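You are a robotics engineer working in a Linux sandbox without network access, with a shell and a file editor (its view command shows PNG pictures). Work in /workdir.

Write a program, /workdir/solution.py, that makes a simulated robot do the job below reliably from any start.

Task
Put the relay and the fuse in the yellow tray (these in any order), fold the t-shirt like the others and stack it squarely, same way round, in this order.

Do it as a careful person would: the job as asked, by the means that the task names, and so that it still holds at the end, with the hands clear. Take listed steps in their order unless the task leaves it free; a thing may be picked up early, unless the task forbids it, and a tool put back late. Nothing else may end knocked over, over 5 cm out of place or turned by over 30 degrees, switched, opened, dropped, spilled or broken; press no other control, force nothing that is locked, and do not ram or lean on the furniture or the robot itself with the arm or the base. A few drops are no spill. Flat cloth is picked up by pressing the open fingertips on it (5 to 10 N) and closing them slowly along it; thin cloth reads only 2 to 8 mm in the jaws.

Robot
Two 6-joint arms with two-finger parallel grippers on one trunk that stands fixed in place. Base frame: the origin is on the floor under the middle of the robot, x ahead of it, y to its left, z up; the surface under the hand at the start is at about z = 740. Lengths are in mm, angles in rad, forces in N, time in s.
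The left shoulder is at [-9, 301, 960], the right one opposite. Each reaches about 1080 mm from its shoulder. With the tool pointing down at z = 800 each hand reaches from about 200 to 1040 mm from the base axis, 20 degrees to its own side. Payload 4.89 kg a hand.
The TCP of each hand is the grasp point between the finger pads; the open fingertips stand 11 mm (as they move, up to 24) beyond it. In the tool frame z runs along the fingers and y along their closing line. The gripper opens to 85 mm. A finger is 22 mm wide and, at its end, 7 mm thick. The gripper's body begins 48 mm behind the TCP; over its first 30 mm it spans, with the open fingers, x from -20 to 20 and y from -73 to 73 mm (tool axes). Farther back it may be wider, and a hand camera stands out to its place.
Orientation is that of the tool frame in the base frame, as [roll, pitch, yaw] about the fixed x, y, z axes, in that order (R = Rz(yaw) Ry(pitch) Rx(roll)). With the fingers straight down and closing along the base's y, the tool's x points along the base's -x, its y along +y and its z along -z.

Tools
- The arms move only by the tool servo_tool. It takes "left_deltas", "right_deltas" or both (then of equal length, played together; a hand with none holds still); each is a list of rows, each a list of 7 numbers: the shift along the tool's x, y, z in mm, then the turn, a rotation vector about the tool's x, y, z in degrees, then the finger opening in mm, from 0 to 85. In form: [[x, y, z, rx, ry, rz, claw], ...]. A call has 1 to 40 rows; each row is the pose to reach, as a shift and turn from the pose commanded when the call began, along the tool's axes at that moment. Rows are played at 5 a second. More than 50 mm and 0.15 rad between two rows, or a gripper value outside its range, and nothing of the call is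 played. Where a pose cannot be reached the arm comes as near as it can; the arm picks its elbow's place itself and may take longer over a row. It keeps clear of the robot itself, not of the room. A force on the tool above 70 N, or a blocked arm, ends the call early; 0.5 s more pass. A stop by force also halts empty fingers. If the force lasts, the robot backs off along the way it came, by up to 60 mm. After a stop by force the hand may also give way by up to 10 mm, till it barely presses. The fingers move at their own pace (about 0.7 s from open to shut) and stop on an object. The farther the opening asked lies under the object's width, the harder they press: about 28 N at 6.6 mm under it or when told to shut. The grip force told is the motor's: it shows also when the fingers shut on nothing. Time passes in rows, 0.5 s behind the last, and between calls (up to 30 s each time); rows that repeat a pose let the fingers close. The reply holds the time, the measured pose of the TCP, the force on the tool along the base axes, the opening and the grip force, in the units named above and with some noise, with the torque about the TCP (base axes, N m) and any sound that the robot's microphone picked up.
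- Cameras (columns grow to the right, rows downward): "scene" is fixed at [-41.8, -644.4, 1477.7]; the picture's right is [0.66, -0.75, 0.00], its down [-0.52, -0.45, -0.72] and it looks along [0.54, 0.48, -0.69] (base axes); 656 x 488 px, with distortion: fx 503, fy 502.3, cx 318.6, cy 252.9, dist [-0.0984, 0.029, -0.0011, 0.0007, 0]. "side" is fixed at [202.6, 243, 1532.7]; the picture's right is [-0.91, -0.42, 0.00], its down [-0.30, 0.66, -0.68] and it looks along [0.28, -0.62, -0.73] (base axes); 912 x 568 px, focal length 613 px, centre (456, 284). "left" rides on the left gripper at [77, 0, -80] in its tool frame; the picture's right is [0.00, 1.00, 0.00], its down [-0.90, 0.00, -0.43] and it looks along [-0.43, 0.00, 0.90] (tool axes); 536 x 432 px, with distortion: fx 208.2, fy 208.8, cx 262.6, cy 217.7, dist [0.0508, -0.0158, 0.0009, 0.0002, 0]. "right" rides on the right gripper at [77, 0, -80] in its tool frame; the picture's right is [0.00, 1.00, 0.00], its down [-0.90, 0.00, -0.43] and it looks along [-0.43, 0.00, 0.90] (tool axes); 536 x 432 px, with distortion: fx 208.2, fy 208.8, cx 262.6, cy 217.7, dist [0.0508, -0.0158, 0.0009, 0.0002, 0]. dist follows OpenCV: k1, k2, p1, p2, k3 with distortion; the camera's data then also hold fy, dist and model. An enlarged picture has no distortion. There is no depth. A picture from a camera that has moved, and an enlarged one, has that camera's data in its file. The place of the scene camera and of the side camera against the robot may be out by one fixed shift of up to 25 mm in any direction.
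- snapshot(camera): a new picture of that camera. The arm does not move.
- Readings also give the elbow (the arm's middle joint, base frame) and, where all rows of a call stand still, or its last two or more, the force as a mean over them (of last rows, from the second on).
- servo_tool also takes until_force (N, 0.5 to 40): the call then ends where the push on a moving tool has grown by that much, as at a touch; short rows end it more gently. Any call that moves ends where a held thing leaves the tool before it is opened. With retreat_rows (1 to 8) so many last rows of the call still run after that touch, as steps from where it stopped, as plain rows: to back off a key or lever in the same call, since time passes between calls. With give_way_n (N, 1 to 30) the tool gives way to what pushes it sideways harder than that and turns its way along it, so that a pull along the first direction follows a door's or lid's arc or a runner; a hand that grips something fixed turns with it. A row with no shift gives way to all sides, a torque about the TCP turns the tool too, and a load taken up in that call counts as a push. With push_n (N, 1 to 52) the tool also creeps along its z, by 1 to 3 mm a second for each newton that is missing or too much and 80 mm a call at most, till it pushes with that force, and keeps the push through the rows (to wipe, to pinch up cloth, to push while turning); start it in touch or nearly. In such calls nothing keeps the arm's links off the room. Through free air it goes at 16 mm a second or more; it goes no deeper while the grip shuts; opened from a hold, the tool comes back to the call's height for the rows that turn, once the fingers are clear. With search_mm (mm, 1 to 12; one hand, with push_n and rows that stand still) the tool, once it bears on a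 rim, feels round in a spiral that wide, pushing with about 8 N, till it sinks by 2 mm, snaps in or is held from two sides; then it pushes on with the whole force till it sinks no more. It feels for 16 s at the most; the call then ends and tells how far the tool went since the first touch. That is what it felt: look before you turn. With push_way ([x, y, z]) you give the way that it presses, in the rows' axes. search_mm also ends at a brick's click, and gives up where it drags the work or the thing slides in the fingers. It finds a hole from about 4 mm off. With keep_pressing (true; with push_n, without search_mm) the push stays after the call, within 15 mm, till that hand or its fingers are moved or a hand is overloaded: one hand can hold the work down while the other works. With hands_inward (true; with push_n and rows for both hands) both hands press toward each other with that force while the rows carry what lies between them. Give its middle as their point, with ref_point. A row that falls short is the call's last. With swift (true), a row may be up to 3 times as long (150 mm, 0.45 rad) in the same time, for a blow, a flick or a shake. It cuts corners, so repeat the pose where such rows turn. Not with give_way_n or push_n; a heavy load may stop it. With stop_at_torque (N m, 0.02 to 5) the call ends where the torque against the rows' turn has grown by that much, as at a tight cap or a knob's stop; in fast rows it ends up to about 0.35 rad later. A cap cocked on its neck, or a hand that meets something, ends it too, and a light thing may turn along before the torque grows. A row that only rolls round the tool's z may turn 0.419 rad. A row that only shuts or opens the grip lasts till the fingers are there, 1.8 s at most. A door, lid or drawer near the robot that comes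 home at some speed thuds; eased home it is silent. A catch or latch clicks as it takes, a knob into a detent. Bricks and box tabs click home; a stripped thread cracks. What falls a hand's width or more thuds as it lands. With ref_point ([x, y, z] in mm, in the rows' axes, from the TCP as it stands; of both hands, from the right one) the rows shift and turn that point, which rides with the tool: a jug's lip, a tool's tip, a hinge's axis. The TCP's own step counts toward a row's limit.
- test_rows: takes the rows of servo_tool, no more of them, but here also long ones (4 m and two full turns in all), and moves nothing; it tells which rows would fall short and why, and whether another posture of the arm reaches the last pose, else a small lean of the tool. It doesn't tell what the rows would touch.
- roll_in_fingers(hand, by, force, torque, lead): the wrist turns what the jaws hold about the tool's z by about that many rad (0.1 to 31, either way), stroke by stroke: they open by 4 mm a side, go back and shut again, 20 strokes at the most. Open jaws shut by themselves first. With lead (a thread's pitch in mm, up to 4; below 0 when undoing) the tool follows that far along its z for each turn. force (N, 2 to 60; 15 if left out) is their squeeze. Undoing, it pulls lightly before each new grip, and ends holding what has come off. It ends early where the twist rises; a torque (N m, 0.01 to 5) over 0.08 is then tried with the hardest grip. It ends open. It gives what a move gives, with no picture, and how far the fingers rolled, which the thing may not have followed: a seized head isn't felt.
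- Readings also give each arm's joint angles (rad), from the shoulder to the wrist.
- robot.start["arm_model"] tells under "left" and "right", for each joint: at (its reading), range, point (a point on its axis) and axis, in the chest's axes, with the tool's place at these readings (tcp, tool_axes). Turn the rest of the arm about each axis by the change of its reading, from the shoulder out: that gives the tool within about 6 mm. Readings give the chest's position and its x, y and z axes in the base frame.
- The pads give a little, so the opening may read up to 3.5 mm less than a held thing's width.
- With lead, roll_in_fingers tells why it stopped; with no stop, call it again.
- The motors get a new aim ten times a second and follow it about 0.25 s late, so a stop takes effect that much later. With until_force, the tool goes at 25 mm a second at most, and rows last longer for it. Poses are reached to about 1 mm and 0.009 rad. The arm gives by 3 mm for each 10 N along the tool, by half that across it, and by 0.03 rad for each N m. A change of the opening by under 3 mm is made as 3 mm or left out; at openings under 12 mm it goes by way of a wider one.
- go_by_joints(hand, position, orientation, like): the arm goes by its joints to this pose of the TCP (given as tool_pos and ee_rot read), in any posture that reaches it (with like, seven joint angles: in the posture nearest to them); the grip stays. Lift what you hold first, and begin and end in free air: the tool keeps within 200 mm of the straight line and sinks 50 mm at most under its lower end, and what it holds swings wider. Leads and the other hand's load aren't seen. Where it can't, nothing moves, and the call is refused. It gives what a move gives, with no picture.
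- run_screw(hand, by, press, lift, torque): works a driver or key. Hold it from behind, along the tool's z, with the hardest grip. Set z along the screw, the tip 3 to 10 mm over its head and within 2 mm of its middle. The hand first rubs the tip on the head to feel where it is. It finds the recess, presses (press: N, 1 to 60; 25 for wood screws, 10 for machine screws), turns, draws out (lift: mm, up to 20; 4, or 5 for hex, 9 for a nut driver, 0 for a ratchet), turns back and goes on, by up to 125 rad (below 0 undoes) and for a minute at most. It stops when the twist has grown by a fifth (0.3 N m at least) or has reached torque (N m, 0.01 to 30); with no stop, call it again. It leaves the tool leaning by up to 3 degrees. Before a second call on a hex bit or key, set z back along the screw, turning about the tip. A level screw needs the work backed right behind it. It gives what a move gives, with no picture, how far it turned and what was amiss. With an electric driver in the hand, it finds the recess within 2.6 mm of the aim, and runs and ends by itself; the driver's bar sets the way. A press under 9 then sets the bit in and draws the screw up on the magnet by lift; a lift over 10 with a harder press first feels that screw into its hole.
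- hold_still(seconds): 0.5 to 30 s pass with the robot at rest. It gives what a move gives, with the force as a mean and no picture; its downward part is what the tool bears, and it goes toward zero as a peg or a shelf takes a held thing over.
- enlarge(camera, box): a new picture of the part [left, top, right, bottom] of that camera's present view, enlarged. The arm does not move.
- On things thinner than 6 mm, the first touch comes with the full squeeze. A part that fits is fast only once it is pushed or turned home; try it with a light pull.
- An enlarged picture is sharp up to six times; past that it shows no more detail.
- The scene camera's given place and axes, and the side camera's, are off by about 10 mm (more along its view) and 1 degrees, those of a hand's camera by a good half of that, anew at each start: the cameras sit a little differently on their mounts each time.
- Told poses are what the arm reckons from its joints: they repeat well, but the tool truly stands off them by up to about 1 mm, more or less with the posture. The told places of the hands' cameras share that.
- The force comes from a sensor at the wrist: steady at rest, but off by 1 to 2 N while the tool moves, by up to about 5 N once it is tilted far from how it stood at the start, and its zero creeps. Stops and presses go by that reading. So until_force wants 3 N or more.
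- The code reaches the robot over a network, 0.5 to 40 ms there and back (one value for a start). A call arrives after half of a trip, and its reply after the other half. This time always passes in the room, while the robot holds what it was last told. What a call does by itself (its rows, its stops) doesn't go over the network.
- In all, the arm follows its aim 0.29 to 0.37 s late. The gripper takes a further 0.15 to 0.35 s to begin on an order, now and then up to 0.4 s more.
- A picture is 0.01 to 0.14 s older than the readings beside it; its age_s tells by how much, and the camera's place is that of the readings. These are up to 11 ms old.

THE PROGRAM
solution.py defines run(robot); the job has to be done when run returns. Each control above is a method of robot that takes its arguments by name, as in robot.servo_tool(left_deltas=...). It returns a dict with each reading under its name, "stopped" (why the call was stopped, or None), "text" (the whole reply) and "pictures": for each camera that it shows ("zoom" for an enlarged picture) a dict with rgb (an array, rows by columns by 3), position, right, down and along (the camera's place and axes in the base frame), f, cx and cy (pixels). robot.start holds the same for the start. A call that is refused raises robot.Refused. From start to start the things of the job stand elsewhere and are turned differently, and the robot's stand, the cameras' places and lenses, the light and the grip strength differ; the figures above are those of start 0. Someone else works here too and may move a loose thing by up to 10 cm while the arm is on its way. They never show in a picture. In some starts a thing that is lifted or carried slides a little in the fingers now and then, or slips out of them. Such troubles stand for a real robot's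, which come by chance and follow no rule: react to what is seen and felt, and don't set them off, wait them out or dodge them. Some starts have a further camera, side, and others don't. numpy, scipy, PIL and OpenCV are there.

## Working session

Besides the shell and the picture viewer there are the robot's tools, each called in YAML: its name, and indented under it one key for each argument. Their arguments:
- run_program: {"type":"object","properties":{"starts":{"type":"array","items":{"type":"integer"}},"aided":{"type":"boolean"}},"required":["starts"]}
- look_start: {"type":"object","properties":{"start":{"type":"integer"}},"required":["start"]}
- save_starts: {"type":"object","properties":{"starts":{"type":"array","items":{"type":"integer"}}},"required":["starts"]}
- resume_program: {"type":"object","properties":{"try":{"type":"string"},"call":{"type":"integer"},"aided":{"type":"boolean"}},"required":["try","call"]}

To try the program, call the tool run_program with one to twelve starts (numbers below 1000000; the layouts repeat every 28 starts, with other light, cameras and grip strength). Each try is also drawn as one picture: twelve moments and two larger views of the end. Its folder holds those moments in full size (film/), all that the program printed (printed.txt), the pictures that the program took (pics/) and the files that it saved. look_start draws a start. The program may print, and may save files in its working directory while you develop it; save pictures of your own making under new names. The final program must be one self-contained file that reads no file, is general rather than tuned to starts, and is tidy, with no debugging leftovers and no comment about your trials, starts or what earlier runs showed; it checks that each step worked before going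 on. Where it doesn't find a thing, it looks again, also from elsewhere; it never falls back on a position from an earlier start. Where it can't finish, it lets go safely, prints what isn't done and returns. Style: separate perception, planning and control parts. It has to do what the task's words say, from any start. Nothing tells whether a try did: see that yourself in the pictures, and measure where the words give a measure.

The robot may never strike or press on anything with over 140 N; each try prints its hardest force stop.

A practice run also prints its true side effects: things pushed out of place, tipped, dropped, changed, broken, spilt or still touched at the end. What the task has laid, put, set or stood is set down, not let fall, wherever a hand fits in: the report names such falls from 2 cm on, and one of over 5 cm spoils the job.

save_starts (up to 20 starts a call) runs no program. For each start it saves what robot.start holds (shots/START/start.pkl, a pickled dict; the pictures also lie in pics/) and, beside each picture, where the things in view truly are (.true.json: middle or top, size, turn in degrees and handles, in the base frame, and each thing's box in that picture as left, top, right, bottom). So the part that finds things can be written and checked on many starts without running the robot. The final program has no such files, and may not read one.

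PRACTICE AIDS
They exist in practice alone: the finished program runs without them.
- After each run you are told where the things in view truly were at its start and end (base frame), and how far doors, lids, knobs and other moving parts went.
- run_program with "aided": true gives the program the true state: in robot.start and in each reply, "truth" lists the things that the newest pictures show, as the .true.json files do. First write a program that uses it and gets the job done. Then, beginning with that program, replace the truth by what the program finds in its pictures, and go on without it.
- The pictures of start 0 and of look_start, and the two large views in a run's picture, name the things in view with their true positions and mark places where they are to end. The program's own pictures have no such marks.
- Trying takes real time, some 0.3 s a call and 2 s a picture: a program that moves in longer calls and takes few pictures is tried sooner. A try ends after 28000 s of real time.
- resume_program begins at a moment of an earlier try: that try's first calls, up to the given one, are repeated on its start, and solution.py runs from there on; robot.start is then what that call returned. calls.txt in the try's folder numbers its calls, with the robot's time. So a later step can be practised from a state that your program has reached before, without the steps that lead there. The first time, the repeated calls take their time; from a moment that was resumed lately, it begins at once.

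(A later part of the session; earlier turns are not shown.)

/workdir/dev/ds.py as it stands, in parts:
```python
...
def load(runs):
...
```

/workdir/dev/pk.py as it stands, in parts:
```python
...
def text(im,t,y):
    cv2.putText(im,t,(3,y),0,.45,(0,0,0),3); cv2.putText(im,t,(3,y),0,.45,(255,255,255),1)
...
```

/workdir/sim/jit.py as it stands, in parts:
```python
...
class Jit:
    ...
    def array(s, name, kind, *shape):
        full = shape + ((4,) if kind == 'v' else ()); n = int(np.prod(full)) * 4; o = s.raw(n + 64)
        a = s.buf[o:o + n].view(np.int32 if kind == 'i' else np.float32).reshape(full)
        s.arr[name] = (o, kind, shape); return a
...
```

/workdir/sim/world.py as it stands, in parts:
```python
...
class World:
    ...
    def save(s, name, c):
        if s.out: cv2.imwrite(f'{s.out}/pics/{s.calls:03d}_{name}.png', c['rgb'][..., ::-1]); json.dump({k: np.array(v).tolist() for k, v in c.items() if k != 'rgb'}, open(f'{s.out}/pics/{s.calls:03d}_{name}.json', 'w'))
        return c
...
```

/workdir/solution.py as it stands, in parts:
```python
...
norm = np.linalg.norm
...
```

View /workdir/view/a.jpg

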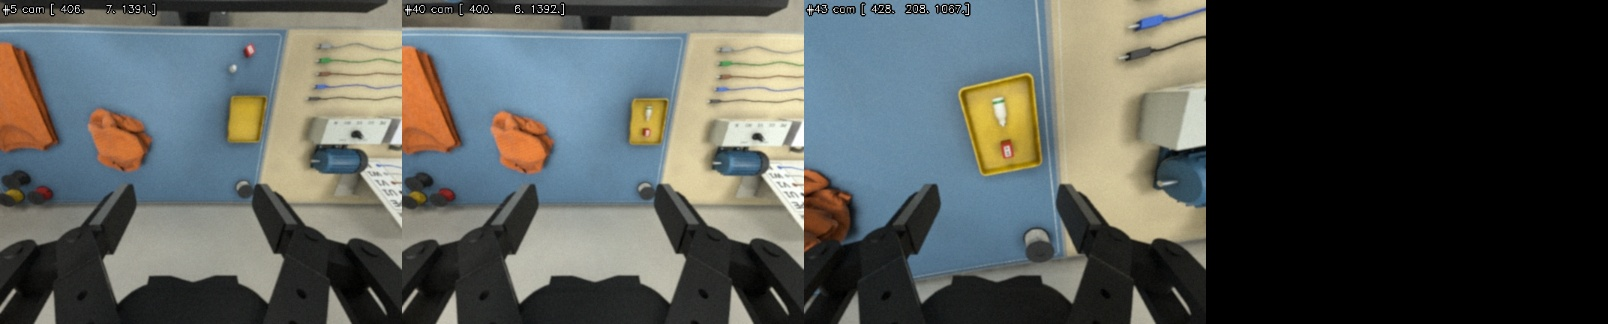

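```bash
cd /workdir && cmp solution.py final_wave7.py && echo same && wc -l solution.py && ls -d runs/* 2>/dev/null | tail -5; ls | head -80
```

```text
same
2062 solution.py
runs/023_start133
runs/023_start134
runs/023_start135
runs/023_start136
runs/023_start137
__pycache__
dev
devsol.py
final.py
final_wave7.py
mk.sh
pics
runs
shots
sim
solution.py
src
src_v1
src_v10
src_v2
src_v3
src_v4
src_v5
src_v6
src_v7
src_v8
src_v9
start0
view
```

```bash
cd /workdir/runs/023_start136 && ls; ls pics | head -60; head -60 calls.txt | cut -c1-220; head -40 printed.txt | cut -c1-250
```

```text
calls.txt
film
film.png
pics
printed.txt
solution.py
000_left.json
000_left.png
000_right.json
000_right.png
000_scene.json
000_scene.png
000_side.json
000_side.png
002_left.json
002_left.png
003_right.json
003_right.png
005_left.json
005_left.png
006_right.json
006_right.png
009_right.json
009_right.png
011_right.json
011_right.png
013_right.json
013_right.png
016_right.json
016_right.png
021_right.json
021_right.png
028_right.json
028_right.png
031_right.json
031_right.png
033_right.json
033_right.png
038_right.json
038_right.png
045_right.json
045_right.png
048_left.json
048_left.png
049_right.json
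049_right.png
051_left.json
051_left.png
062_left.json
062_left.png
064_right.json
064_right.png
066_left.json
066_left.png
067_right.json
067_right.png
074_right.json
074_right.png
076_right.json
076_right.png
088_left.json
088_left.png
101_left.json
101_left.png
102_right.json
102_right.png
1 1.5 s servo_tool
2 1.5 s snapshot
3 1.6 s snapshot
4 4.5 s servo_tool
5 4.5 s snapshot
6 4.6 s snapshot
7 8.6 s servo_tool
8 8.7 s snapshot
9 11.0 s servo_tool
10 11.0 s snapshot
11 13.2 s servo_tool
12 13.2 s snapshot
13 14.5 s servo_tool
14 14.5 s snapshot
15 16.1 s servo_tool
16 18.6 s servo_tool
17 21.3 s servo_tool
18 21.3 s snapshot
19 23.4 s servo_tool
20 25.4 s servo_tool
21 27.6 s servo_tool
22 28.9 s servo_tool
23 31.7 s servo_tool
24 31.7 s snapshot
25 33.1 s servo_tool
26 33.2 s snapshot
27 34.9 s servo_tool
28 34.9 s snapshot
29 36.6 s servo_tool
30 39.2 s servo_tool
31 40.4 s servo_tool
32 40.5 s snapshot
33 41.7 s servo_tool
34 43.8 s servo_tool
35 46.0 s servo_tool
36 47.2 s servo_tool
37 48.9 s servo_tool
38 48.9 s snapshot
39 51.8 s servo_tool
40 51.8 s snapshot
41 52.0 s snapshot
42 53.9 s servo_tool
43 54.0 s snapshot
44 55.7 s servo_tool
45 58.3 s servo_tool
46 60.9 s servo_tool
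47 63.8 s servo_tool
48 66.6 s servo_tool
49 68.0 s servo_tool
50 69.9 s servo_tool
51 69.9 s snapshot
52 71.7 s servo_tool
53 71.8 s snapshot
54 74.0 s servo_tool
55 74.0 s snapshot
56 74.1 s snapshot
57 78.5 s servo_tool
58 81.9 s servo_tool
59 84.4 s servo_tool
60 87.7 s servo_tool
```

```bash
cd /workdir/runs/023_start136 && python3 -c "
from PIL import Image, ImageDraw
names=['006_right','009_right','011_right','013_right','016_right','021_right','028_right','031_right','033_right']
W,H=536,432
im=Image.new('RGB',(W*3,H*3))
for i,n in enumerate(names):
    p=Image.open('pics/'+n+'.png').convert('RGB').resize((W,H))
    ImageDraw.Draw(p).text((5,5),n,fill=(255,0,0))
    im.paste(p,((i%3)*W,(i//3)*H))
im.save('/workdir/view/f136.png')
"; cat printed.txt | head -20; grep -n "def \|^class " /workdir/solution.py | head -170
```

```text
30:class Trouble(Exception):
34:class Cramped(Trouble):
42:def vec(*values):
46:def unit(v):
50:def way(angle):
55:def angle_of(v):
59:def wrap(angle, period=360.0):
63:def across(v):
80:def sample(image, u, v, mode=cv2.INTER_LINEAR):
88:def along_outline(corners, step, closed=True):
98:def polish(cost, guess, steps):
104:def disc(radius):
108:def grown(mask, radius):
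112:def blobs(mask, least):
119:class View:
122:    def __init__(self, picture, mount=(0.0, 0.0, 0.0, 0.0)):
141:    def pixels(self, x, y):
148:    def project(self, xy, z):
153:    def kinds(self, xy, z):
156:    def shade(self, xy, z):
159:    def shows(self, xy, z):
162:    def rays(self, mask):
167:    def on_level(self, mask, z):
172:    def mount_error(self):
190:class Patch(namedtuple('Patch', 'centre angle length width')):
193:    def local(self, xy):
196:    def point(self, ahead, left):
199:    def points(self, local):
202:    def outside(self, xy):
206:    def nearest(self, xy, margin):
211:    def corners(self):
216:    def around(points):
221:class Chart:
224:    def __init__(self, low, high, step):
228:    def read(self, image, xy, mode=cv2.INTER_NEAREST):
233:    def over(cls, patch, margin, step):
236:    def outline(self, mask):
242:def find_mat(views):
253:def find_tray(views, mat):
265:def find_parts(view, name, mat):
297:def occupied(view, xy):
303:def find_pile(views, mat, guess=None, level=PILE_TOP):
319:    def misfit(p):
330:def collar_first(view, pile):
332:    def pattern(sense):
339:class Floor(Chart):
342:    def __init__(self, views, mat, tray):
355:    def __call__(self, xy):
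370:def neckline(depth, half=85.0, count=9):
378:class Sheet(Chart):
381:    def __init__(self, views, mat, pile, level=TABLE + 5):
400:    def tip(self, reach, depth=42.0):
406:    def edge(self, xy, direction, reach=330.0):
414:    def agreement(self, chain, frames):
423:def best_frame(fit, tries, count):
433:def find_collar(sheet):
435:    def fit(frames):
444:def refit_collar(sheet, guess, reach):
446:    def fit(frames):
455:def find_far_side(sheet):
457:    def fit(frames):
465:def find_hem_corner(sheet):
469:    def fit(frames):
478:def find_neckline(view, frame, level):
496:def creased(view, frame, level, depth):
504:def lengths(sheet, frame, sides):
509:def widths(sheet, frame, a):
514:def far_side(sheet, frame, flat):
531:def overhangs(sheet, pile):
538:def bulge(sheet, pile):
559:def pose(xy, z, yaw, gap, lean=(0.0, 0.0)):
563:def shifted(p, dz=0.0, gap=None, xy=None):
573:def lean_rotation(lean):
577:def tool_axes(poses):
582:def fingertip(gap):
587:class Arm:
593:    def __init__(self, name, start):
597:    def heading(self, point):
601:    def wrist(self, points, pointing):
609:    def stretch(self, points, lean):
618:    def leaned(self, poses):
630:    def shape(self, poses):
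654:    def pose_of(self, position, axes, gap):
662:def link_distance(first, second):
674:def wall_room(links, wall):
679:def own_room(arm, poses, wall):
686:def spare_room(arms, paths, wall):
692:def densify(arms, waypoints, step=12.0):
704:def timed(paths, speed, turn_rate=95.0, ramp=0.5):
723:def camera_pose(xy, z, yaw=0.0, lean=0.0, gap=85.0):
730:def lookout(arm, xy, distance, yaw=0.0):
740:def overlook(arm, points, z, wall):
759:def nearest_yaw(arm, xy, closing, prefer=0.0):
765:def part_grasp(arm, part, square, neighbours):
778:def stages(start, goal, count):
785:def tray_berth(arm, tray, mat, room):
799:def tray_course(arm, tray, goal):
811:def plane(z):
816:class Pushes:
820:    def __init__(self, arm, mat, room):
832:    def leeway(self, centres, angles):
838:    def expand(self, centres, angles, least):
849:    def best(self, pile, strain):
870:    def course(self, pile, push, steps):
894:def pinch_pose(arm, xy, closing, gap, floor, wall, prefer=None):
907:def tip_offset(lean):
913:def bar_of(held):
919:def carried(arms, held, course, wall, stretch=0.0):
949:def lifted(start, top):
956:def reared(start, length, top, slope):
966:def draped(end, ahead, profile, tilt):
973:class Lane:
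976:    def __init__(self, arms, near, wall, tray, pile, room):
980:    def middle(self, right_room, left_room):
985:    def depth(self, right, left):
991:    def floor(self, xy):
994:    def pinch(self, hand, xy, closing, gap, floor=TABLE, prefer=None):
997:    def reach(self, ys, z, lean):
1012:    def within_reach(self, bar, length):
1017:    def hold(self, points, closing, gap, floor, plan):
1034:    def trail(self, hand):
1052:    def side_course(self, start, length, sense, slope):
1067:    def tuck_course(self, start, _, short):
1074:    def stack_course(self, start, ahead, aside, turn):
1082:    def stack_strain(self, centres, angles):
1099:class Hands:
1102:    def __init__(self, robot):
1109:    def measured(self, hand, gap):
1113:    def gap(self, hand):
1116:    def force(self, hand):
1119:    def play(self, rows, **options):
1148:    def run(self, *stages):
1161:    def room(self, goals, start=None):
1166:    def move(self, *legs, speed=650.0):
1177:    def grip(self, hands, gap):
1180:    def touch_down(self, hand, depth, force):
1185:    def wait(self, seconds):
1188:    def view_of(self, hand, picture):
1194:    def look(self, hand):
1197:    def look_closely(self, hand, view, corners, z):
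1210:class Bench:
1213:    def __init__(self, hands):
1219:    def near(self):
1222:    def room(self, xy):
1226:    def parked(self, hand, farther=0.0):
1230:    def travel(self, goals, height=900.0, then=()):
1258:    def survey(self, spread=0.0):
1266:    def explore(self):
1287:    def map_floor(self):
1294:    def overlook(self, points, z, among=HANDS):
1303:    def withdraw(self):
1309:    def hand_for(self, *spots):
1314:class Parts:
1318:    def __init__(self, bench):
1322:    def candidates(self, view, name):
1328:    def record(self, views, names=NAMES):
1336:    def stowed(self, name):
1339:    def find(self, name):
1355:    def sight(self, view, name, around):
1365:    def pick(self, hand, name):
1387:    def place(self, hand, name):
1407:    def check(self, hand):
1415:    def stow_all(self):
1419:    def confirm(self):
1424:    def stow_rest(self):
1444:    def let_go(self, hand):
1453:class Tray:
1456:    def __init__(self, bench):
1460:    def sight(self):
1471:    def carry(self, goal):
```

View /workdir/view/f136.png

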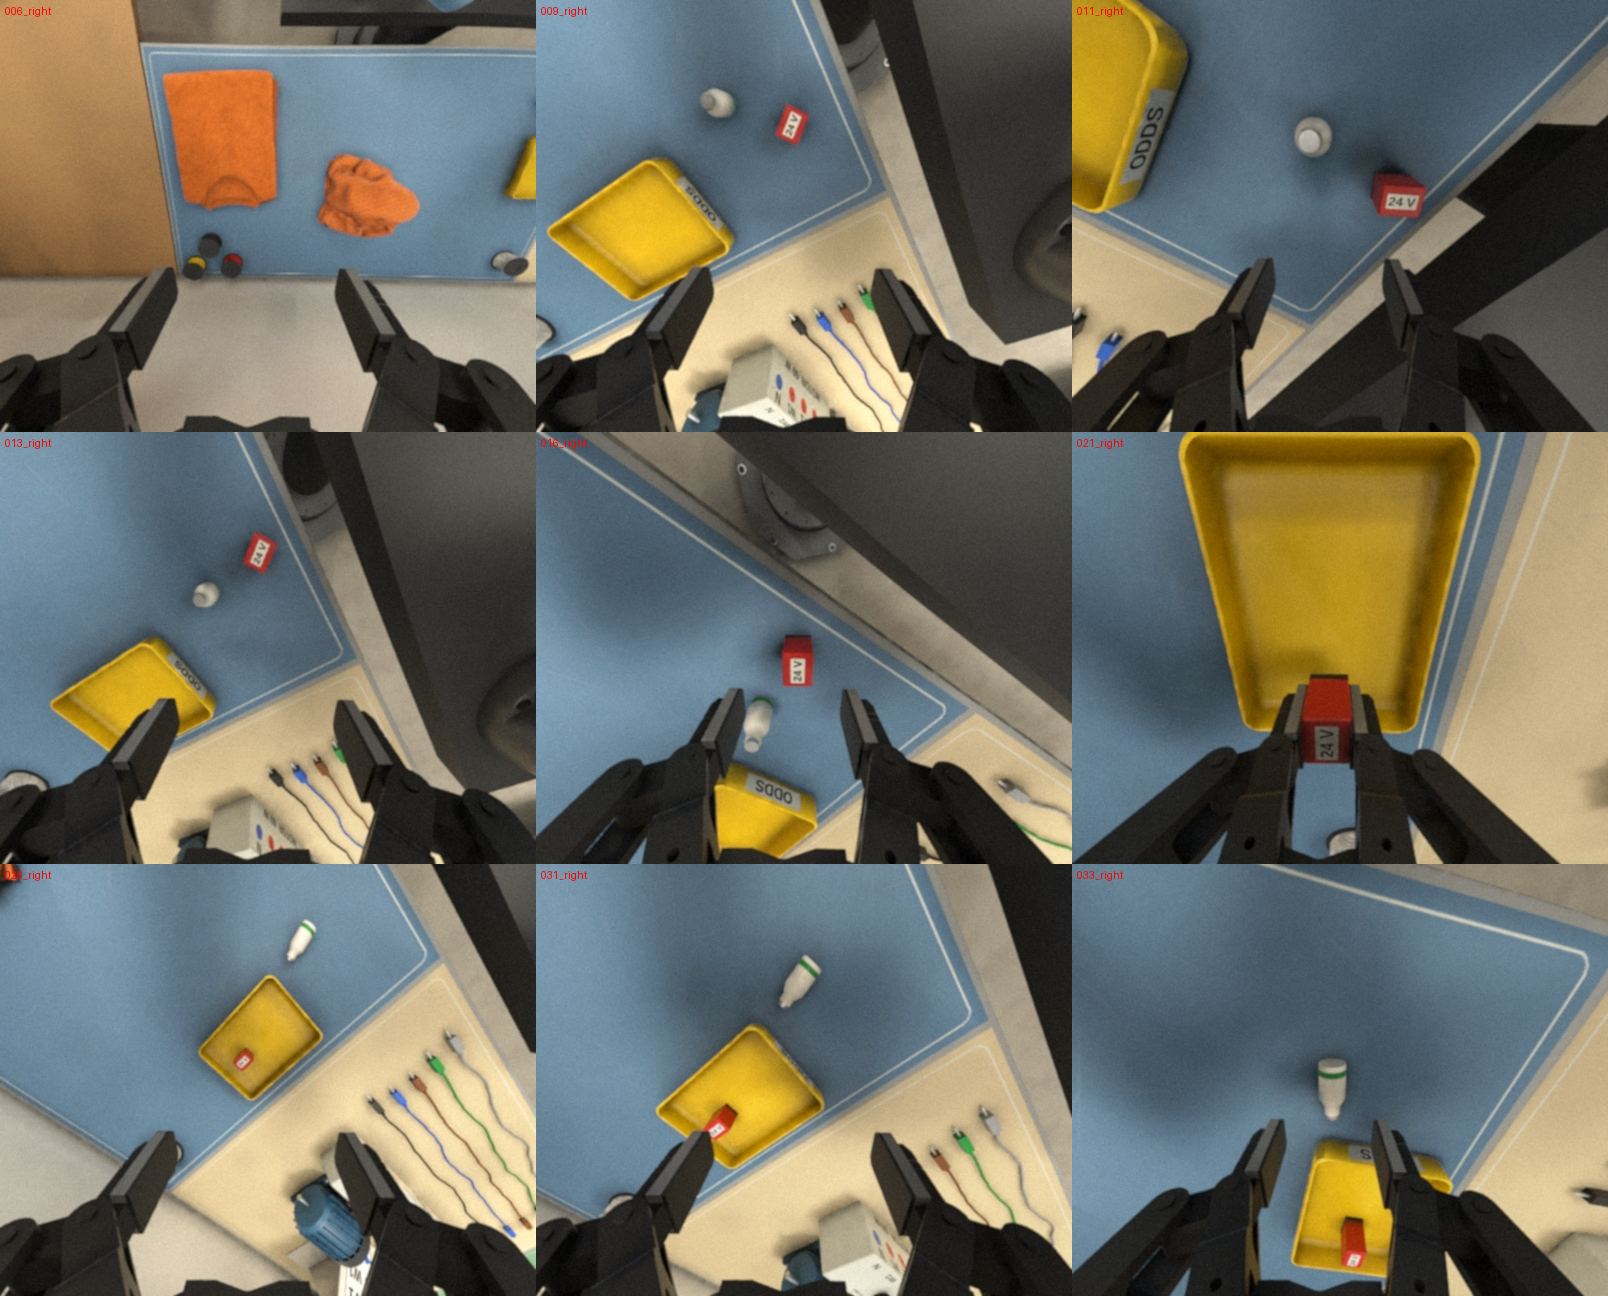

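```bash
cd /workdir && sed -n 1,30p solution.py && sed -n 262,296p solution.py && sed -n 555,590p solution.py && sed -n 755,780p solution.py && sed -n 1099,1452p solution.py
```

```text
"""Puts the relay and the fuse in the tray, then folds the T-shirt and stacks it on the pile.

The shirt is shaken out, laid flat on its back and its lower part tucked under. It is then hung from one
side and laid on the pile there and back, which turns both sides under. A stack that is not neat is done
again. The tray and the pile are moved as far as this needs, and put back at the end.
"""
import itertools
from collections import namedtuple
from contextlib import suppress
from functools import partial

import cv2
import numpy as np
from scipy import ndimage
from scipy.optimize import minimize
from scipy.spatial.transform import Rotation
from scipy.stats import theilslopes

# Lengths are in mm, angles in degrees, forces in N, all in the base frame.
TABLE = 740.0
PILE_TOP = TABLE + 39
PACKET = (372.0, 286.0)
HANDS = ('left', 'right')
SIDE = {'left': 1, 'right': -1}
OTHER = {'left': 'right', 'right': 'left'}
UP = np.array([0.0, 0.0, 1.0])
norm = np.linalg.norm


class Trouble(Exception):
    return min(found, key=lambda f: f[0])[1] if found else None


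def find_parts(view, name, mat):
    """All that may be the relay or the fuse, as (flaw, outline), best first."""
    kind, ground = view.kind, np.isin(view.kind, (MAT, YELLOW))
    redness = (view.rgb[..., 0] - view.rgb[..., 1]) / (view.rgb.sum(-1) + 30)
    enclosed = grown(grown(ground, 22), -23)
    seeds = [kind == RED, np.isin(kind, (RED, CLOTH))] if name == 'relay' else [grown(grown((kind == PALE) & enclosed, -1), 1)]
    seeds.append(grown(grown(~ground & enclosed, -2), 2))
    found = []
    for part in (p for mask in seeds for p in blobs(grown(grown(mask, 2), -2), 14)[:40]):
        if part.sum() > 9000 or part[[0, -1]].any() or part[:, [0, -1]].any():
            continue
        hull = cv2.convexHull(np.ascontiguousarray(np.argwhere(part)[:, ::-1]).astype(np.int32))
        part = cv2.fillConvexPoly(np.zeros(kind.shape, np.uint8), hull, 1) > 0
        points = view.on_level(part, TABLE + (19 if name == 'relay' else 23))
        box = Patch.around(points)._replace(centre=points.mean(0))
        if mat.outside(box.centre) > 60 or not (13 < box.width < 55 and box.length < 95):
            continue
        near = grown(part, 2 + 0.12 * np.sqrt(part.sum()))
        ring = near & ~grown(part, 1)
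        grey = (kind == UNKNOWN) & (view.value < 0.38) & (abs(redness) < 0.03)
        red = (redness[part] > 0.08).mean()
        flaw = 3 * grey[near].mean() + 0.5 * (1 - ground[ring].mean()) + (kind[ring] == CLOTH).mean()
        if name == 'relay':
            flaw += abs(box.width - 30) / 25 + 4 * max(0, 0.4 - red) + 0.5 * ((kind[part] == PALE).mean() < 0.02)
        else:
            flaw += abs(box.width - 23) / 20 + 4 * red + 2 * max(0, 0.5 - (kind[part] == PALE).mean())
            flaw += 6 * np.isin(kind[grown(part, 2)], (RED, CLOTH)).mean()
        if flaw < 0.75:
            found.append((flaw + norm(box.centre - view.position[:2]) / 2000, box))
    return sorted(found, key=lambda f: f[0])


YAW, LEAN, GAP = 3, slice(4, 6), 6
FINGERS_DOWN = np.diag([-1.0, 1.0, -1.0])


def pose(xy, z, yaw, gap, lean=(0.0, 0.0)):
    return vec(xy[0], xy[1], z, yaw, lean[0], lean[1], gap)


def shifted(p, dz=0.0, gap=None, xy=None):
    q = p.copy()
    q[2] += dz
    if gap is not None:
        q[GAP] = gap
    if xy is not None:
        q[:2] = xy
    return q


def lean_rotation(lean):
    return Rotation.from_rotvec(np.c_[lean[:, 1], -lean[:, 0], np.zeros(len(lean))], degrees=True)


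def tool_axes(poses):
    spin = Rotation.from_rotvec(np.outer(poses[:, YAW], UP), degrees=True)
    return (lean_rotation(poses[:, LEAN]) * spin).as_matrix() @ FINGERS_DOWN


def fingertip(gap):
    """How far the fingertips stand beyond the TCP."""
    return 24.0 - 13.0 * (gap / 85.0) ** 2


class Arm:
    """Closed-form geometry of one arm."""
    UPPER, FORE, OFFSET, WRIST, HAND = 425.0, 392.0, 134.0, 100.0, 242.0
    NEAREST, FARTHEST, SPIN = 245.0, 797.0, 163.0
    score -= 1000 * ((room < 12) | (wall_room(links, wall) < 10) | (arm.stretch(poses[:, :3], poses[:, LEAN]) < arm.NEAREST))
    return score.max(), poses[np.argmax(score)]


def nearest_yaw(arm, xy, closing, prefer=0.0):
    """The yaw that closes the fingers along a direction, nearest to the preferred turn of the wrist."""
    middle = arm.heading(xy) + prefer
    return middle + wrap(closing - 90 - middle, 180)


def part_grasp(arm, part, square, neighbours):
    """A grasp across a small part that keeps the fingers away from what stands near it."""
    options = []
    for turn in (0, 90) if square else range(0, 180, 15):
        closing = part.angle + 90 + turn
        span = part.width if turn == 0 or not square else part.length
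        p = pose(part.centre, TABLE + 27, nearest_yaw(arm, part.centre, closing), min(85, span + 26))
        fingers = part.centre + np.outer([-1.4, -1, 1, 1.4], way(closing)) * (p[GAP] / 2 + 5)
        free = min([n.outside(fingers).min() for n in neighbours] + [30])
        options.append((free - abs(p[YAW] - arm.heading(p)) / 20 - span / 2, p))
    return max(options, key=lambda o: o[0])[1]


def stages(start, goal, count):
    """So many places of a rectangle on the straight way to a goal, turning as little as its shape allows."""
    turn = wrap(goal.angle - start.angle, 180)
class Hands:
    """Moves both hands and keeps track of where they were told to be."""

    def __init__(self, robot):
        self.robot, self.reading = robot, robot.start
        self.arms = {h: Arm(h, robot.start) for h in HANDS}
        self.pose = {h: self.measured(h, min(85.0, robot.start[h + '_finger_gap'])) for h in HANDS}
        self.mounts, self.wall = {h: [] for h in HANDS}, np.inf
        self.first_views = [self.view_of(h, robot.start['pictures'][h]) for h in HANDS]

    def measured(self, hand, gap):
        axes = Rotation.from_euler('xyz', self.reading[hand + '_ee_rot']).as_matrix()
        return self.arms[hand].pose_of(vec(*self.reading[hand + '_tool_pos']), axes, gap)

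    def gap(self, hand):
        return self.reading[hand + '_finger_gap']

    def force(self, hand):
        return vec(*self.reading[hand + '_contact_force'])

    def play(self, rows, **options):
        """Plays poses at five a second. Returns why the robot stopped early, or None."""
        count = len(next(iter(rows.values())))
        for first in range(0, count, 40):
            arguments, swift = dict(options), False
            for hand, poses in rows.items():
                poses = np.vstack([self.pose[hand], poses[first:first + 40]])
                axes = tool_axes(poses)
                turns = Rotation.from_matrix(axes[0].T @ axes)
                swift |= norm(np.diff(poses[:, :3], axis=0), axis=1).max() > 49
                swift |= (turns[:-1].inv() * turns[1:]).magnitude().max() > 0.147
                arguments[hand + '_deltas'] = np.c_[(poses[1:, :3] - poses[0, :3]) @ axes[0],
                                                    turns[1:].as_rotvec(degrees=True), poses[1:, GAP]].tolist()
            if swift:
                arguments['swift'] = True
            try:
                self.reading = self.robot.servo_tool(**arguments)
            except self.robot.Refused as refusal:
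                return str(refusal)
            why = self.reading['stopped'] or ('out of reach' if 'out of reach' in self.reading['text'] else None)
            for hand, poses in rows.items():
                goal = poses[first:first + 40][-1]
                gap = goal[GAP] if not why or self.pose[hand][GAP] == goal[GAP] else np.clip(self.gap(hand), 0, 85)
                seen = self.measured(hand, gap)
                self.pose[hand] = seen if why or norm(seen[:3] - goal[:3]) > 15 else goal.copy()
            if why:
                return why
        return None

    def run(self, *stages):
        """Plays stages of rows as one move; a hand that a stage leaves out holds still in it."""
        last = dict(self.pose)
        rows = {h: [] for stage in stages for h in stage}
        for stage in stages:
            count = len(next(iter(stage.values())))
            for hand in rows:
                rows[hand] += list(stage.get(hand, [last[hand]] * count))
                last[hand] = rows[hand][-1]
        why = self.play({h: np.array(r) for h, r in rows.items()})
        if why:
            raise Trouble('a move was cut short: %s' % why)

    def room(self, goals, start=None):
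        start = start or self.pose
        dense = densify(self.arms, {h: [start[h]] + list(goals.get(h, [])) for h in HANDS}, 30.0)
        return spare_room(self.arms, {h: p[1:] if len(p) > 1 else p for h, p in dense.items()}, self.wall)

    def move(self, *legs, speed=650.0):
        """Moves through waypoints. A leg is a dict of them by hand, or such a dict and its own speed."""
        start, stages = dict(self.pose), []
        for leg in legs:
            goals, pace = leg if isinstance(leg, tuple) else (leg, speed)
            if self.room(goals, start) < -12:
                raise Trouble('the arms have no room for a move')
            stages.append(timed(densify(self.arms, {h: [start[h]] + list(w) for h, w in goals.items()}), pace))
            start.update({h: rows[-1] for h, rows in stages[-1].items()})
        self.run(*stages)

    def grip(self, hands, gap):
        self.run({h: [shifted(self.pose[h], 0.1 * k, gap) for k in range(1, 7)] for h in hands})

    def touch_down(self, hand, depth, force):
        """Lowers a hand slowly till it bears on something. Tells whether it did."""
        rows = [shifted(self.pose[hand], -dz) for dz in np.arange(2.5, depth + 1, 2.5)]
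        return self.play({hand: np.array(rows)}, until_force=force) is not None

    def wait(self, seconds):
        self.reading = self.robot.hold_still(seconds=seconds)

    def view_of(self, hand, picture):
        if len(self.mounts[hand]) < 5 and self.gap(hand) > 84.5 and 'dist' in picture:
            error = View(picture).mount_error()
            self.mounts[hand] += [] if error is None else [error]
        return View(picture, np.median(self.mounts[hand] or [np.zeros(4)], 0))

    def look(self, hand):
        return self.view_of(hand, self.robot.snapshot(camera=hand)['pictures'][hand])

    def look_closely(self, hand, view, corners, z):
        """An enlarged picture of the part of a hand's present view that holds these points."""
        u, v = view.project(corners, z)
        rows, columns = view.kind.shape
        box = np.clip([u.min(), v.min(), u.max(), v.max()], 0, [columns, rows] * 2).astype(int)
        if min(box[2:] - box[:2]) < 20:
            return view
        return self.view_of(hand, self.robot.enlarge(camera=hand, box=box.tolist())['pictures']['zoom'])


# ======================================================================================
# Control: the work place, the small parts, the tray and the pile
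# ======================================================================================
class Bench:
    """What is known of the work place, and the looking that it takes."""

    def __init__(self, hands):
        self.hands, self.arms = hands, hands.arms
        self.mat = self.tray = self.pile = self.floor = None
        self.views = []

    @property
    def near(self):
        return self.mat.centre[0] - self.mat.length / 2

    def room(self, xy):
        """How much room spots of the table have to the things that stand on it."""
        return np.minimum(self.floor(xy), self.tray.outside(xy))

    def parked(self, hand, farther=0.0):
        y = SIDE[hand] * (max(420, SIDE[hand] * self.mat.centre[1] + 520) + farther)
        return pose((430, y), 1200, 0, self.hands.pose[hand][GAP])

    def travel(self, goals, height=900.0, then=()):
        """Takes hands up and over to their goals; an idle hand that is in the way steps aside."""
        hands, best = self.hands, None
        raised = {h: shifted(p, max(0, height - p[2])) for h, p in hands.pose.items()}
        paths = {h: [raised[h]] + list(w) for h, w in goals.items()}
        plans = [[paths]]
        for farther in (0.0, 280.0):
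            both = {h: [raised[h], self.parked(h, farther)] for h in HANDS
                    if h not in goals and raised[h][GAP] > 20 and self.mat}
            both.update(paths)
            plans += [[both]] + [[{h: w} for h, w in order] for order in itertools.permutations(both.items())]
        for hand, other in itertools.permutations(HANDS):
            if raised[hand][GAP] > 20 and self.mat:
                low = shifted(self.parked(hand), raised[hand][2] - 1200)
                for way_out in ([shifted(raised[hand], xy=low[:2])], [raised[hand], low]):
                    plans.append([{hand: way_out + [self.parked(hand)]}] + [{h: w} for h, w in (
                        (other, paths.get(other)), (hand, goals.get(hand))) if w])
        for plan in plans:
            start, room = dict(hands.pose), np.inf
            for leg in plan:
                room = min(room, hands.room(leg, start))
                start.update({h: w[-1] for h, w in leg.items()})
            if best is None or room > best[0] + 5:
                best = room, plan
            if room > 15:
                break
        hands.move(*best[1], *then)

    def survey(self, spread=0.0):
        """Pictures of the whole mat from both hands."""
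        spots = {h: self.mat.centre + vec(-30, SIDE[h] * (300 + spread)) for h in HANDS}
        self.travel({h: [lookout(self.arms[h], vec(xy[0], np.clip(xy[1], *sorted((-50 * SIDE[h], 900 * SIDE[h])))), 660)]
                     for h, xy in spots.items()})
        self.views = [self.hands.look(h) for h in HANDS]
        return self.views

    def explore(self):
        """Finds the mat, the tray and the pile."""
        views = self.hands.first_views
        for lean in (0.0, -15.0, 15.0):
            self.hands.move({h: [pose(p[:2], 1260, 0, 85, (lean, 0))] for h, p in self.hands.pose.items()})
            views = views + [self.hands.look(h) for h in HANDS]
            self.mat = find_mat(views)
            if self.mat:
                break
        else:
            raise Trouble('the mat is not to be seen')
        for spread in (0.0, 150.0, -100.0):
            views = views + self.survey(spread)
            self.mat = find_mat(views)
            self.tray = find_tray(views[2:], self.mat)
            self.pile = find_pile(views[-2:], self.mat)
            if self.tray and self.pile:
                self.hands.wall = self.mat.centre[0] + self.mat.length / 2 + 10
                return
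        raise Trouble('the tray or the pile is not to be seen')

    def map_floor(self):
        """Notes where the table is free, and where the pile lies."""
        views = self.survey()
        self.tray = find_tray(views, self.mat) or self.tray
        self.floor = Floor(views, self.mat, self.tray)
        self.pile = find_pile(views, self.mat, self.pile) or self.pile

    def overlook(self, points, z, among=HANDS):
        """A picture of these points from above, and the hand that took it."""
        _, goal, hand = max((overlook(self.arms[h], points, z, self.hands.wall) + (h,) for h in among), key=lambda o: o[0])
        goals, other = {hand: [goal]}, self.hands.pose[OTHER[hand]]
        if norm(other[:2] - points.mean(0)) < 480:
            goals[OTHER[hand]] = [shifted(self.parked(OTHER[hand]), gap=85)]
        self.travel(goals, 880)
        return self.hands.look(hand), hand

    def withdraw(self):
        """Opens the hands where they are and raises them clear of the table."""
        hands = self.hands
        hands.grip(HANDS, max(30, *(p[GAP] for p in hands.pose.values())))
        self.travel({h: [shifted(p, max(0, 1000 - p[2]))] for h, p in hands.pose.items()})

    def hand_for(self, *spots):
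        """The hand that reaches these spots more easily."""
        return min(HANDS, key=lambda h: max(abs(norm(xy - self.arms[h].base[:2]) - 600) for xy in spots))


class Parts:
    """Puts the small parts in the tray."""
    NAMES = ('relay', 'fuse')

    def __init__(self, bench):
        self.bench, self.hands = bench, bench.hands
        self.seen, self.mistaken = {}, []

    def candidates(self, view, name):
        """What may be a part in a picture; the relay's white label is not the fuse."""
        found = find_parts(view, name, self.bench.mat)
        relays = find_parts(view, 'relay', self.bench.mat)[:1] if name == 'fuse' and found else []
        return [f for f in found if all(norm(f[1].centre - relay.centre) > 22 for _, relay in relays)]

    def record(self, views, names=NAMES):
        """Records where these pictures show the parts; the clearest sight of each counts."""
        for name in names:
            found = [(flaw + 0.25 * sum(norm(box.centre - xy) < 40 for xy in self.mistaken), box)
                     for view in views for flaw, box in self.candidates(view, name)]
            flaw, box = min(found, key=lambda f: f[0], default=(np.inf, None))
            self.seen[name] = box if flaw < 0.8 else None

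    def stowed(self, name):
        return self.seen[name] is not None and self.bench.tray.outside(self.seen[name].centre) < -8

    def find(self, name):
        """Looks over the mat, then along its edges from outside."""
        bench, mat = self.bench, self.bench.mat
        if self.seen[name] is None:
            self.record(bench.survey(), [name])
        for ahead, left in ((-1, 0.75), (-1, 0.3), (-0.2, 1.05), (-0.3, 0.4), (-1, -0.2), (0.3, 0.6)):
            if self.seen[name] is not None:
                return
            xy = mat.point(ahead * (mat.length / 2 + 20), left * mat.width / 2)
            hand = bench.hand_for(xy)
            with suppress(Trouble):
                bench.travel({hand: [camera_pose(xy, TABLE + 380, bench.arms[hand].heading(xy))]})
                self.record([self.hands.look(hand)], [name])
        if self.seen[name] is None:
            raise Trouble('the %s is not to be seen' % name)

    def sight(self, view, name, around):
        """The part in a picture, and the tray too if that shows."""
        self.bench.tray = find_tray([view], self.bench.mat) or self.bench.tray
        found = [box for _, box in self.candidates(view, name) if norm(box.centre - around) < 150]
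        self.seen[name] = found[0] if found else None
        if not found:
            self.mistaken.append(around)
            raise Trouble('the %s is no longer where it was' % name)
        return found[0]

    def pick(self, hand, name):
        hands, arm, part = self.hands, self.hands.arms[hand], self.seen[name]
        for _ in range(4):
            eye = 2 * part.centre - self.bench.mat.nearest(part.centre, 40 if name == 'fuse' else 0)
            self.bench.travel({hand: [camera_pose(eye, TABLE + 250, arm.heading(eye))]}, 860)
            part, before = self.sight(hands.look(hand), name, part.centre), part
            if norm(part.centre - before.centre) > 35:
                continue
            others = [self.bench.tray] + [box for n, box in self.seen.items() if n != name and box is not None]
            grasp = part_grasp(arm, part, name == 'relay' or part.length > 1.6 * part.width, others)
            hands.move({hand: [shifted(grasp, 62)]})
            view = hands.look(hand)
            if occupied(view, part.centre) or norm(self.sight(view, name, part.centre).centre - part.centre) < 14:
                break
            part = self.seen[name]
        else:
            raise Trouble('the %s does not stay put' % name)
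        hands.move({hand: [grasp]}, speed=140)
        hands.grip([hand], 10)
        if hands.gap(hand) < 14:
            raise Trouble('the %s is not in the fingers' % name)

    def place(self, hand, name):
        hands, arm = self.hands, self.hands.arms[hand]
        low = hands.pose[hand]
        for height in (45, 45, 17):
            tray = self.bench.tray
            slots = [tray.point(s * 0.21 * tray.length, 0) for s in (1, -1)]
            other = next((self.seen[n] for n in self.NAMES if n != name and self.stowed(n)), None)
            slot = max(slots, key=lambda xy: xy[0] if other is None else norm(xy - other.centre))
            goal = pose(slot, low[2] + height, nearest_yaw(arm, slot, tray.angle + 90), low[GAP])
            if height == 17:
                hands.move({hand: [goal]}, speed=120)
            elif norm(goal[:2] - hands.pose[hand][:2]) > 12:
                self.bench.travel({hand: [goal]}, goal[2] + 14 * (other is not None))
                self.bench.tray = find_tray([hands.look(hand)], self.bench.mat) or tray
            if hands.gap(hand) < 14:
                raise Trouble('the %s slipped out' % name)
        hands.touch_down(hand, 20, 4)
        hands.grip([hand], hands.gap(hand) + 18)
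        hands.move({hand: [shifted(hands.pose[hand], 75)]}, speed=250)

    def check(self, hand):
        tray, arm = self.bench.tray, self.hands.arms[hand]
        self.bench.travel({hand: [lookout(arm, tray.centre, 380, arm.heading(tray.centre))]}, 840)
        view, before = self.hands.look(hand), dict(self.seen)
        self.bench.tray = find_tray([view], self.bench.mat) or tray
        self.record([view])
        return before

    def stow_all(self):
        self.record(self.bench.views)
        self.stow_rest()

    def confirm(self):
        """Looks into the tray once more and puts back what has left it."""
        self.check(self.bench.hand_for(self.bench.tray.centre))
        self.stow_rest()

    def stow_rest(self):
        for _ in range(8):
            name = next((n for n in self.NAMES if not self.stowed(n)), None)
            if name is None:
                return
            self.find(name)
            if self.stowed(name):
                continue
            hand = self.bench.hand_for(self.seen[name].centre, self.bench.tray.centre)
            try:
                self.pick(hand, name)
                self.place(hand, name)
            except Trouble as trouble:
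                print('Trying again: %s.' % trouble)
                self.let_go(hand)
            before = self.check(hand)
            self.seen.update({n: box for n, box in before.items() if n != name and self.seen[n] is None})
        if not all(self.stowed(n) for n in self.NAMES):
            raise Trouble('the relay or the fuse is not in the tray')

    def let_go(self, hand):
        """Sets down whatever the hand still holds and opens it."""
        hands = self.hands
        if hands.pose[hand][GAP] < 20:
            if hands.gap(hand) > 14:
                hands.touch_down(hand, min(95, hands.pose[hand][2] - TABLE - 20), 4)
            hands.grip([hand], min(85, hands.gap(hand) + 25))
```

```bash
cd /workdir/runs/023_start136 && ls film; for n in 009 011 013 016 021 028; do python3 -c "
import json;d=json.load(open('pics/${n}_right.json'));print('$n',{k:d[k] for k in d if k in('position','along','right')})"; done; ls /workdir/shots | tr '\n' ' '
```

```text
00_0s.png
01_21s.png
02_46s.png
03_64s.png
04_84s.png
05_102s.png
06_130s.png
07_155s.png
08_187s.png
09_222s.png
10_277s.png
11_323s.png
009 {'position': [262.9, 182.6, 990.4], 'right': [-0.8618, 0.5073, -0.001], 'along': [0.2193, 0.3708, -0.9024]}
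011 {'position': [317.5, 121.2, 909.5], 'right': [-0.7994, -0.601, 0.0009], 'along': [-0.2604, 0.3451, -0.9017]}
013 {'position': [248.9, 129.4, 990.6], 'right': [-0.8488, 0.5287, 0.0001], 'along': [0.2286, 0.3674, -0.9015]}
016 {'position': [188.2, 86.2, 910.0], 'right': [-0.5588, 0.8294, 0.0021], 'along': [0.357, 0.2428, -0.902]}
021 {'position': [449.6, 204.8, 892.9], 'right': [-0.002, 1.0, -0.0036], 'along': [0.4335, -0.0024, -0.9012]}
028 {'position': [441.0, 156.0, 1114.6], 'right': [-0.7131, 0.7011, 0.0053], 'along': [0.2575, 0.269, -0.9281]}
0 1 10 11 12 13 14 15 16 17 18 19 2 20 21 22 23 24 25 26 27 3 4 5 6 7 8 9 
```

```bash
cd /workdir; ls shots/24 shots/24/pics | head -30; python3 - <<'E'
import json,glob
for f in sorted(glob.glob('/workdir/shots/24/**/*.true.json',recursive=True)):
    d=json.load(open(f))
    items=d if isinstance(d,list) else d.get('things',d)
    for t in (items if isinstance(items,list) else items.values()):
        s=json.dumps(t)
        if any(k in s for k in('fuse','relay','tray')): print(f.split('/')[-1],s[:260])
E
for s in 136 137 131 129; do ls -l --time-style=full-iso runs/023_start$s/pics/000_left.png runs/023_start$s/film.png runs/023_start$s/calls.txt | awk '{print $7,$9}'; tail -1 runs/023_start$s/calls.txt; done; cat runs/023_start136/pics/021_right.json | head -40
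```

```text
shots/24:
pics
start.pkl

shots/24/pics:
000_left.json
000_left.png
000_left.true.json
000_right.json
000_right.png
000_right.true.json
000_scene.json
000_scene.png
000_scene.true.json
000_side.json
000_side.png
000_side.true.json
000_left.true.json {"name": "relay", "centre": [269.0, 185.0, 758.0], "size": [28.0, 22.0, 36.0], "yaw": -145.0, "tilt": 0, "foot_top_z": [740.0, 776.0]}
000_left.true.json {"name": "yellow tray", "top": [490.0, 205.0, 744.0], "size": [120.0, 160.0], "yaw": -90.0}
000_left.true.json {"name": "fuse", "centre": [319.0, 136.0, 765.0], "size": [22.0, 22.0, 50.0], "yaw": -176.0, "tilt": 0, "foot_top_z": [740.0, 790.0]}
000_left.true.json {"name": "yellow tray", "centre": [490.0, 205.0, 755.0], "size": [130.0, 170.0, 30.0], "yaw": -90.0, "tilt": 0, "foot_top_z": [740.0, 770.0], "box": [181, -10, 287, 122]}
000_right.true.json {"name": "relay", "centre": [269.0, 185.0, 758.0], "size": [28.0, 22.0, 36.0], "yaw": -145.0, "tilt": 0, "foot_top_z": [740.0, 776.0], "box": [473, -10, 487, -2]}
000_right.true.json {"name": "yellow tray", "top": [490.0, 205.0, 744.0], "size": [120.0, 160.0], "yaw": -90.0}
000_right.true.json {"name": "fuse", "centre": [319.0, 136.0, 765.0], "size": [22.0, 22.0, 50.0], "yaw": -176.0, "tilt": 0, "foot_top_z": [740.0, 790.0], "box": [432, 5, 467, 31]}
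000_right.true.json {"name": "yellow tray", "centre": [490.0, 205.0, 755.0], "size": [130.0, 170.0, 30.0], "yaw": -90.0, "tilt": 0, "foot_top_z": [740.0, 770.0], "box": [399, 80, 509, 178]}
000_scene.true.json {"name": "relay", "centre": [269.0, 185.0, 758.0], "size": [28.0, 22.0, 36.0], "yaw": -145.0, "tilt": 0, "foot_top_z": [740.0, 776.0], "box": [431, 376, 459, 408]}
000_scene.true.json {"name": "yellow tray", "top": [490.0, 205.0, 744.0], "size": [120.0, 160.0], "yaw": -90.0}
000_scene.true.json {"name": "fuse", "centre": [319.0, 136.0, 765.0], "size": [22.0, 22.0, 50.0], "yaw": -176.0, "tilt": 0, "foot_top_z": [740.0, 790.0], "box": [406, 345, 422, 375]}
000_scene.true.json {"name": "yellow tray", "centre": [490.0, 205.0, 755.0], "size": [130.0, 170.0, 30.0], "yaw": -90.0, "tilt": 0, "foot_top_z": [740.0, 770.0], "box": [227, 330, 358, 422]}
000_side.true.json {"name": "relay", "centre": [269.0, 185.0, 758.0], "size": [28.0, 22.0, 36.0], "yaw": -145.0, "tilt": 0, "foot_top_z": [740.0, 776.0], "box": [422, 262, 441, 288]}
000_side.true.json {"name": "yellow tray", "top": [490.0, 205.0, 744.0], "size": [120.0, 160.0], "yaw": -90.0}
000_side.true.json {"name": "fuse", "centre": [319.0, 136.0, 765.0], "size": [22.0, 22.0, 50.0], "yaw": -176.0, "tilt": 0, "foot_top_z": [740.0, 790.0], "box": [451, 274, 464, 302]}
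000_side.true.json {"name": "yellow tray", "centre": [490.0, 205.0, 755.0], "size": [130.0, 170.0, 30.0], "yaw": -90.0, "tilt": 0, "foot_top_z": [740.0, 770.0], "box": [506, 249, 603, 302]}
00:00:00.000000000 runs/023_start136/calls.txt
00:00:00.000000000 runs/023_start136/film.png
00:00:00.000000000 runs/023_start136/pics/000_left.png
180 322.7 s servo_tool
00:00:00.000000000 runs/023_start137/calls.txt
00:00:00.000000000 runs/023_start137/film.png
00:00:00.000000000 runs/023_start137/pics/000_left.png
231 439.7 s servo_tool
00:00:00.000000000 runs/023_start131/calls.txt
00:00:00.000000000 runs/023_start131/film.png
00:00:00.000000000 runs/023_start131/pics/000_left.png
235 428.4 s servo_tool
00:00:00.000000000 runs/023_start129/calls.txt
00:00:00.000000000 runs/023_start129/film.png
00:00:00.000000000 runs/023_start129/pics/000_left.png
202 386.2 s servo_tool
{"position": [449.6, 204.8, 892.9], "right": [-0.002, 1.0, -0.0036], "down": [0.9012, 0.0033, 0.4335], "along": [0.4335, -0.0024, -0.9012], "f": 208.2, "cx": 262.6, "cy": 217.7, "fy": 208.8, "dist": [0.0508, -0.0158, 0.0009, 0.0002, 0], "model": "radial", "age_s": 0.031}
```

View /workdir/runs/023_start136/film/01_21s.png

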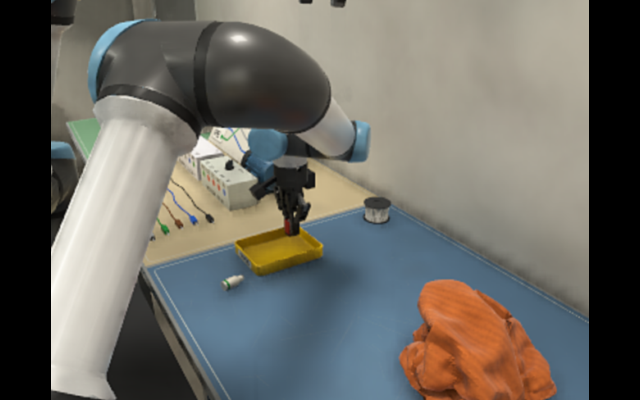

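```bash
cd /workdir && python3 - <<'E'
import json,glob,numpy as np
from PIL import Image
import solution as S
def seg(p,a,b):
    t=np.clip((p-a)@(b-a)/((b-a)@(b-a)),0,1); return np.linalg.norm(p-a-t*(b-a)),t
# where the relay was at the grasp in 136
d=json.load(open('runs/023_start136/pics/016_right.json'))
pos=np.array(d['position']);ray=np.array(d['along'])+np.array(d['right'])*(262-d['cx'])/d['f']+np.array(d['down'])*(238-d['cy'])/d['f']
r=(pos+ray*(776-pos[2])/ray[2])[:2]
print('136 relay at grasp',r.round(),'fuse off its path by',seg(np.array([319,136.]),r,np.array([526.,205])))
for s in range(28):
    T={}
    for f in glob.glob(f'shots/{s}/pics/*.true.json'):
        d=json.load(open(f)); items=d if isinstance(d,list) else d.get('things',d)
        for t in items:
            if 'centre' in t: T[t['name']]=t
    try:
        r,fu,tr=[np.array(T[n]['centre'][:2]) for n in('relay','fuse','yellow tray')]
    except KeyError as e:
        print(s,'missing',e);continue
    a=np.radians(T['yellow tray']['yaw']+90); u=np.array([np.cos(a),np.sin(a)])
    slot=max([tr+36*u,tr-36*u],key=lambda p:p[0])
    dd,t=seg(fu,r,slot)
    print(s,'fuse off path %.0f mm at %.2f'%(dd,t),'fuse top',T['fuse']['foot_top_z'][1]-740, '<<<' if dd<35 and T['fuse']['foot_top_z'][1]>780 else '')
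E
```

```text
136 relay at grasp [255. 131.] fuse off its path by (np.float64(12.173207054826198), np.float64(0.22304946181941598))
0 fuse off path 129 mm at 0.00 fuse top 50.0 
1 fuse off path 188 mm at 0.47 fuse top 50.0 
2 fuse off path 200 mm at 0.02 fuse top 50.0 
3 missing 'yellow tray'
4 fuse off path 152 mm at 0.00 fuse top 50.0 
5 missing 'yellow tray'
6 fuse off path 131 mm at 0.63 fuse top 50.0 
7 fuse off path 318 mm at 0.31 fuse top 50.0 
8 fuse off path 151 mm at 0.61 fuse top 50.0 
9 fuse off path 130 mm at 0.62 fuse top 50.0 
10 fuse off path 70 mm at 0.47 fuse top 50.0 
11 missing 'yellow tray'
12 fuse off path 58 mm at 0.20 fuse top 50.0 
13 fuse off path 140 mm at 0.00 fuse top 50.0 
14 fuse off path 168 mm at 0.00 fuse top 50.0 
15 fuse off path 154 mm at 0.53 fuse top 50.0 
16 fuse off path 124 mm at 0.47 fuse top 50.0 
17 fuse off path 28 mm at 0.40 fuse top 50.0 <<<
18 fuse off path 47 mm at 0.22 fuse top 50.0 
19 fuse off path 133 mm at 0.83 fuse top 50.0 
20 fuse off path 197 mm at 0.43 fuse top 50.0 
21 fuse off path 67 mm at 0.00 fuse top 50.0 
22 fuse off path 113 mm at 0.24 fuse top 50.0 
23 fuse off path 135 mm at 0.30 fuse top 50.0 
24 fuse off path 53 mm at 0.18 fuse top 50.0 
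25 fuse off path 154 mm at 0.62 fuse top 50.0 
26 fuse off path 186 mm at 0.00 fuse top 50.0 
27 fuse off path 146 mm at 0.03 fuse top 50.0 
```

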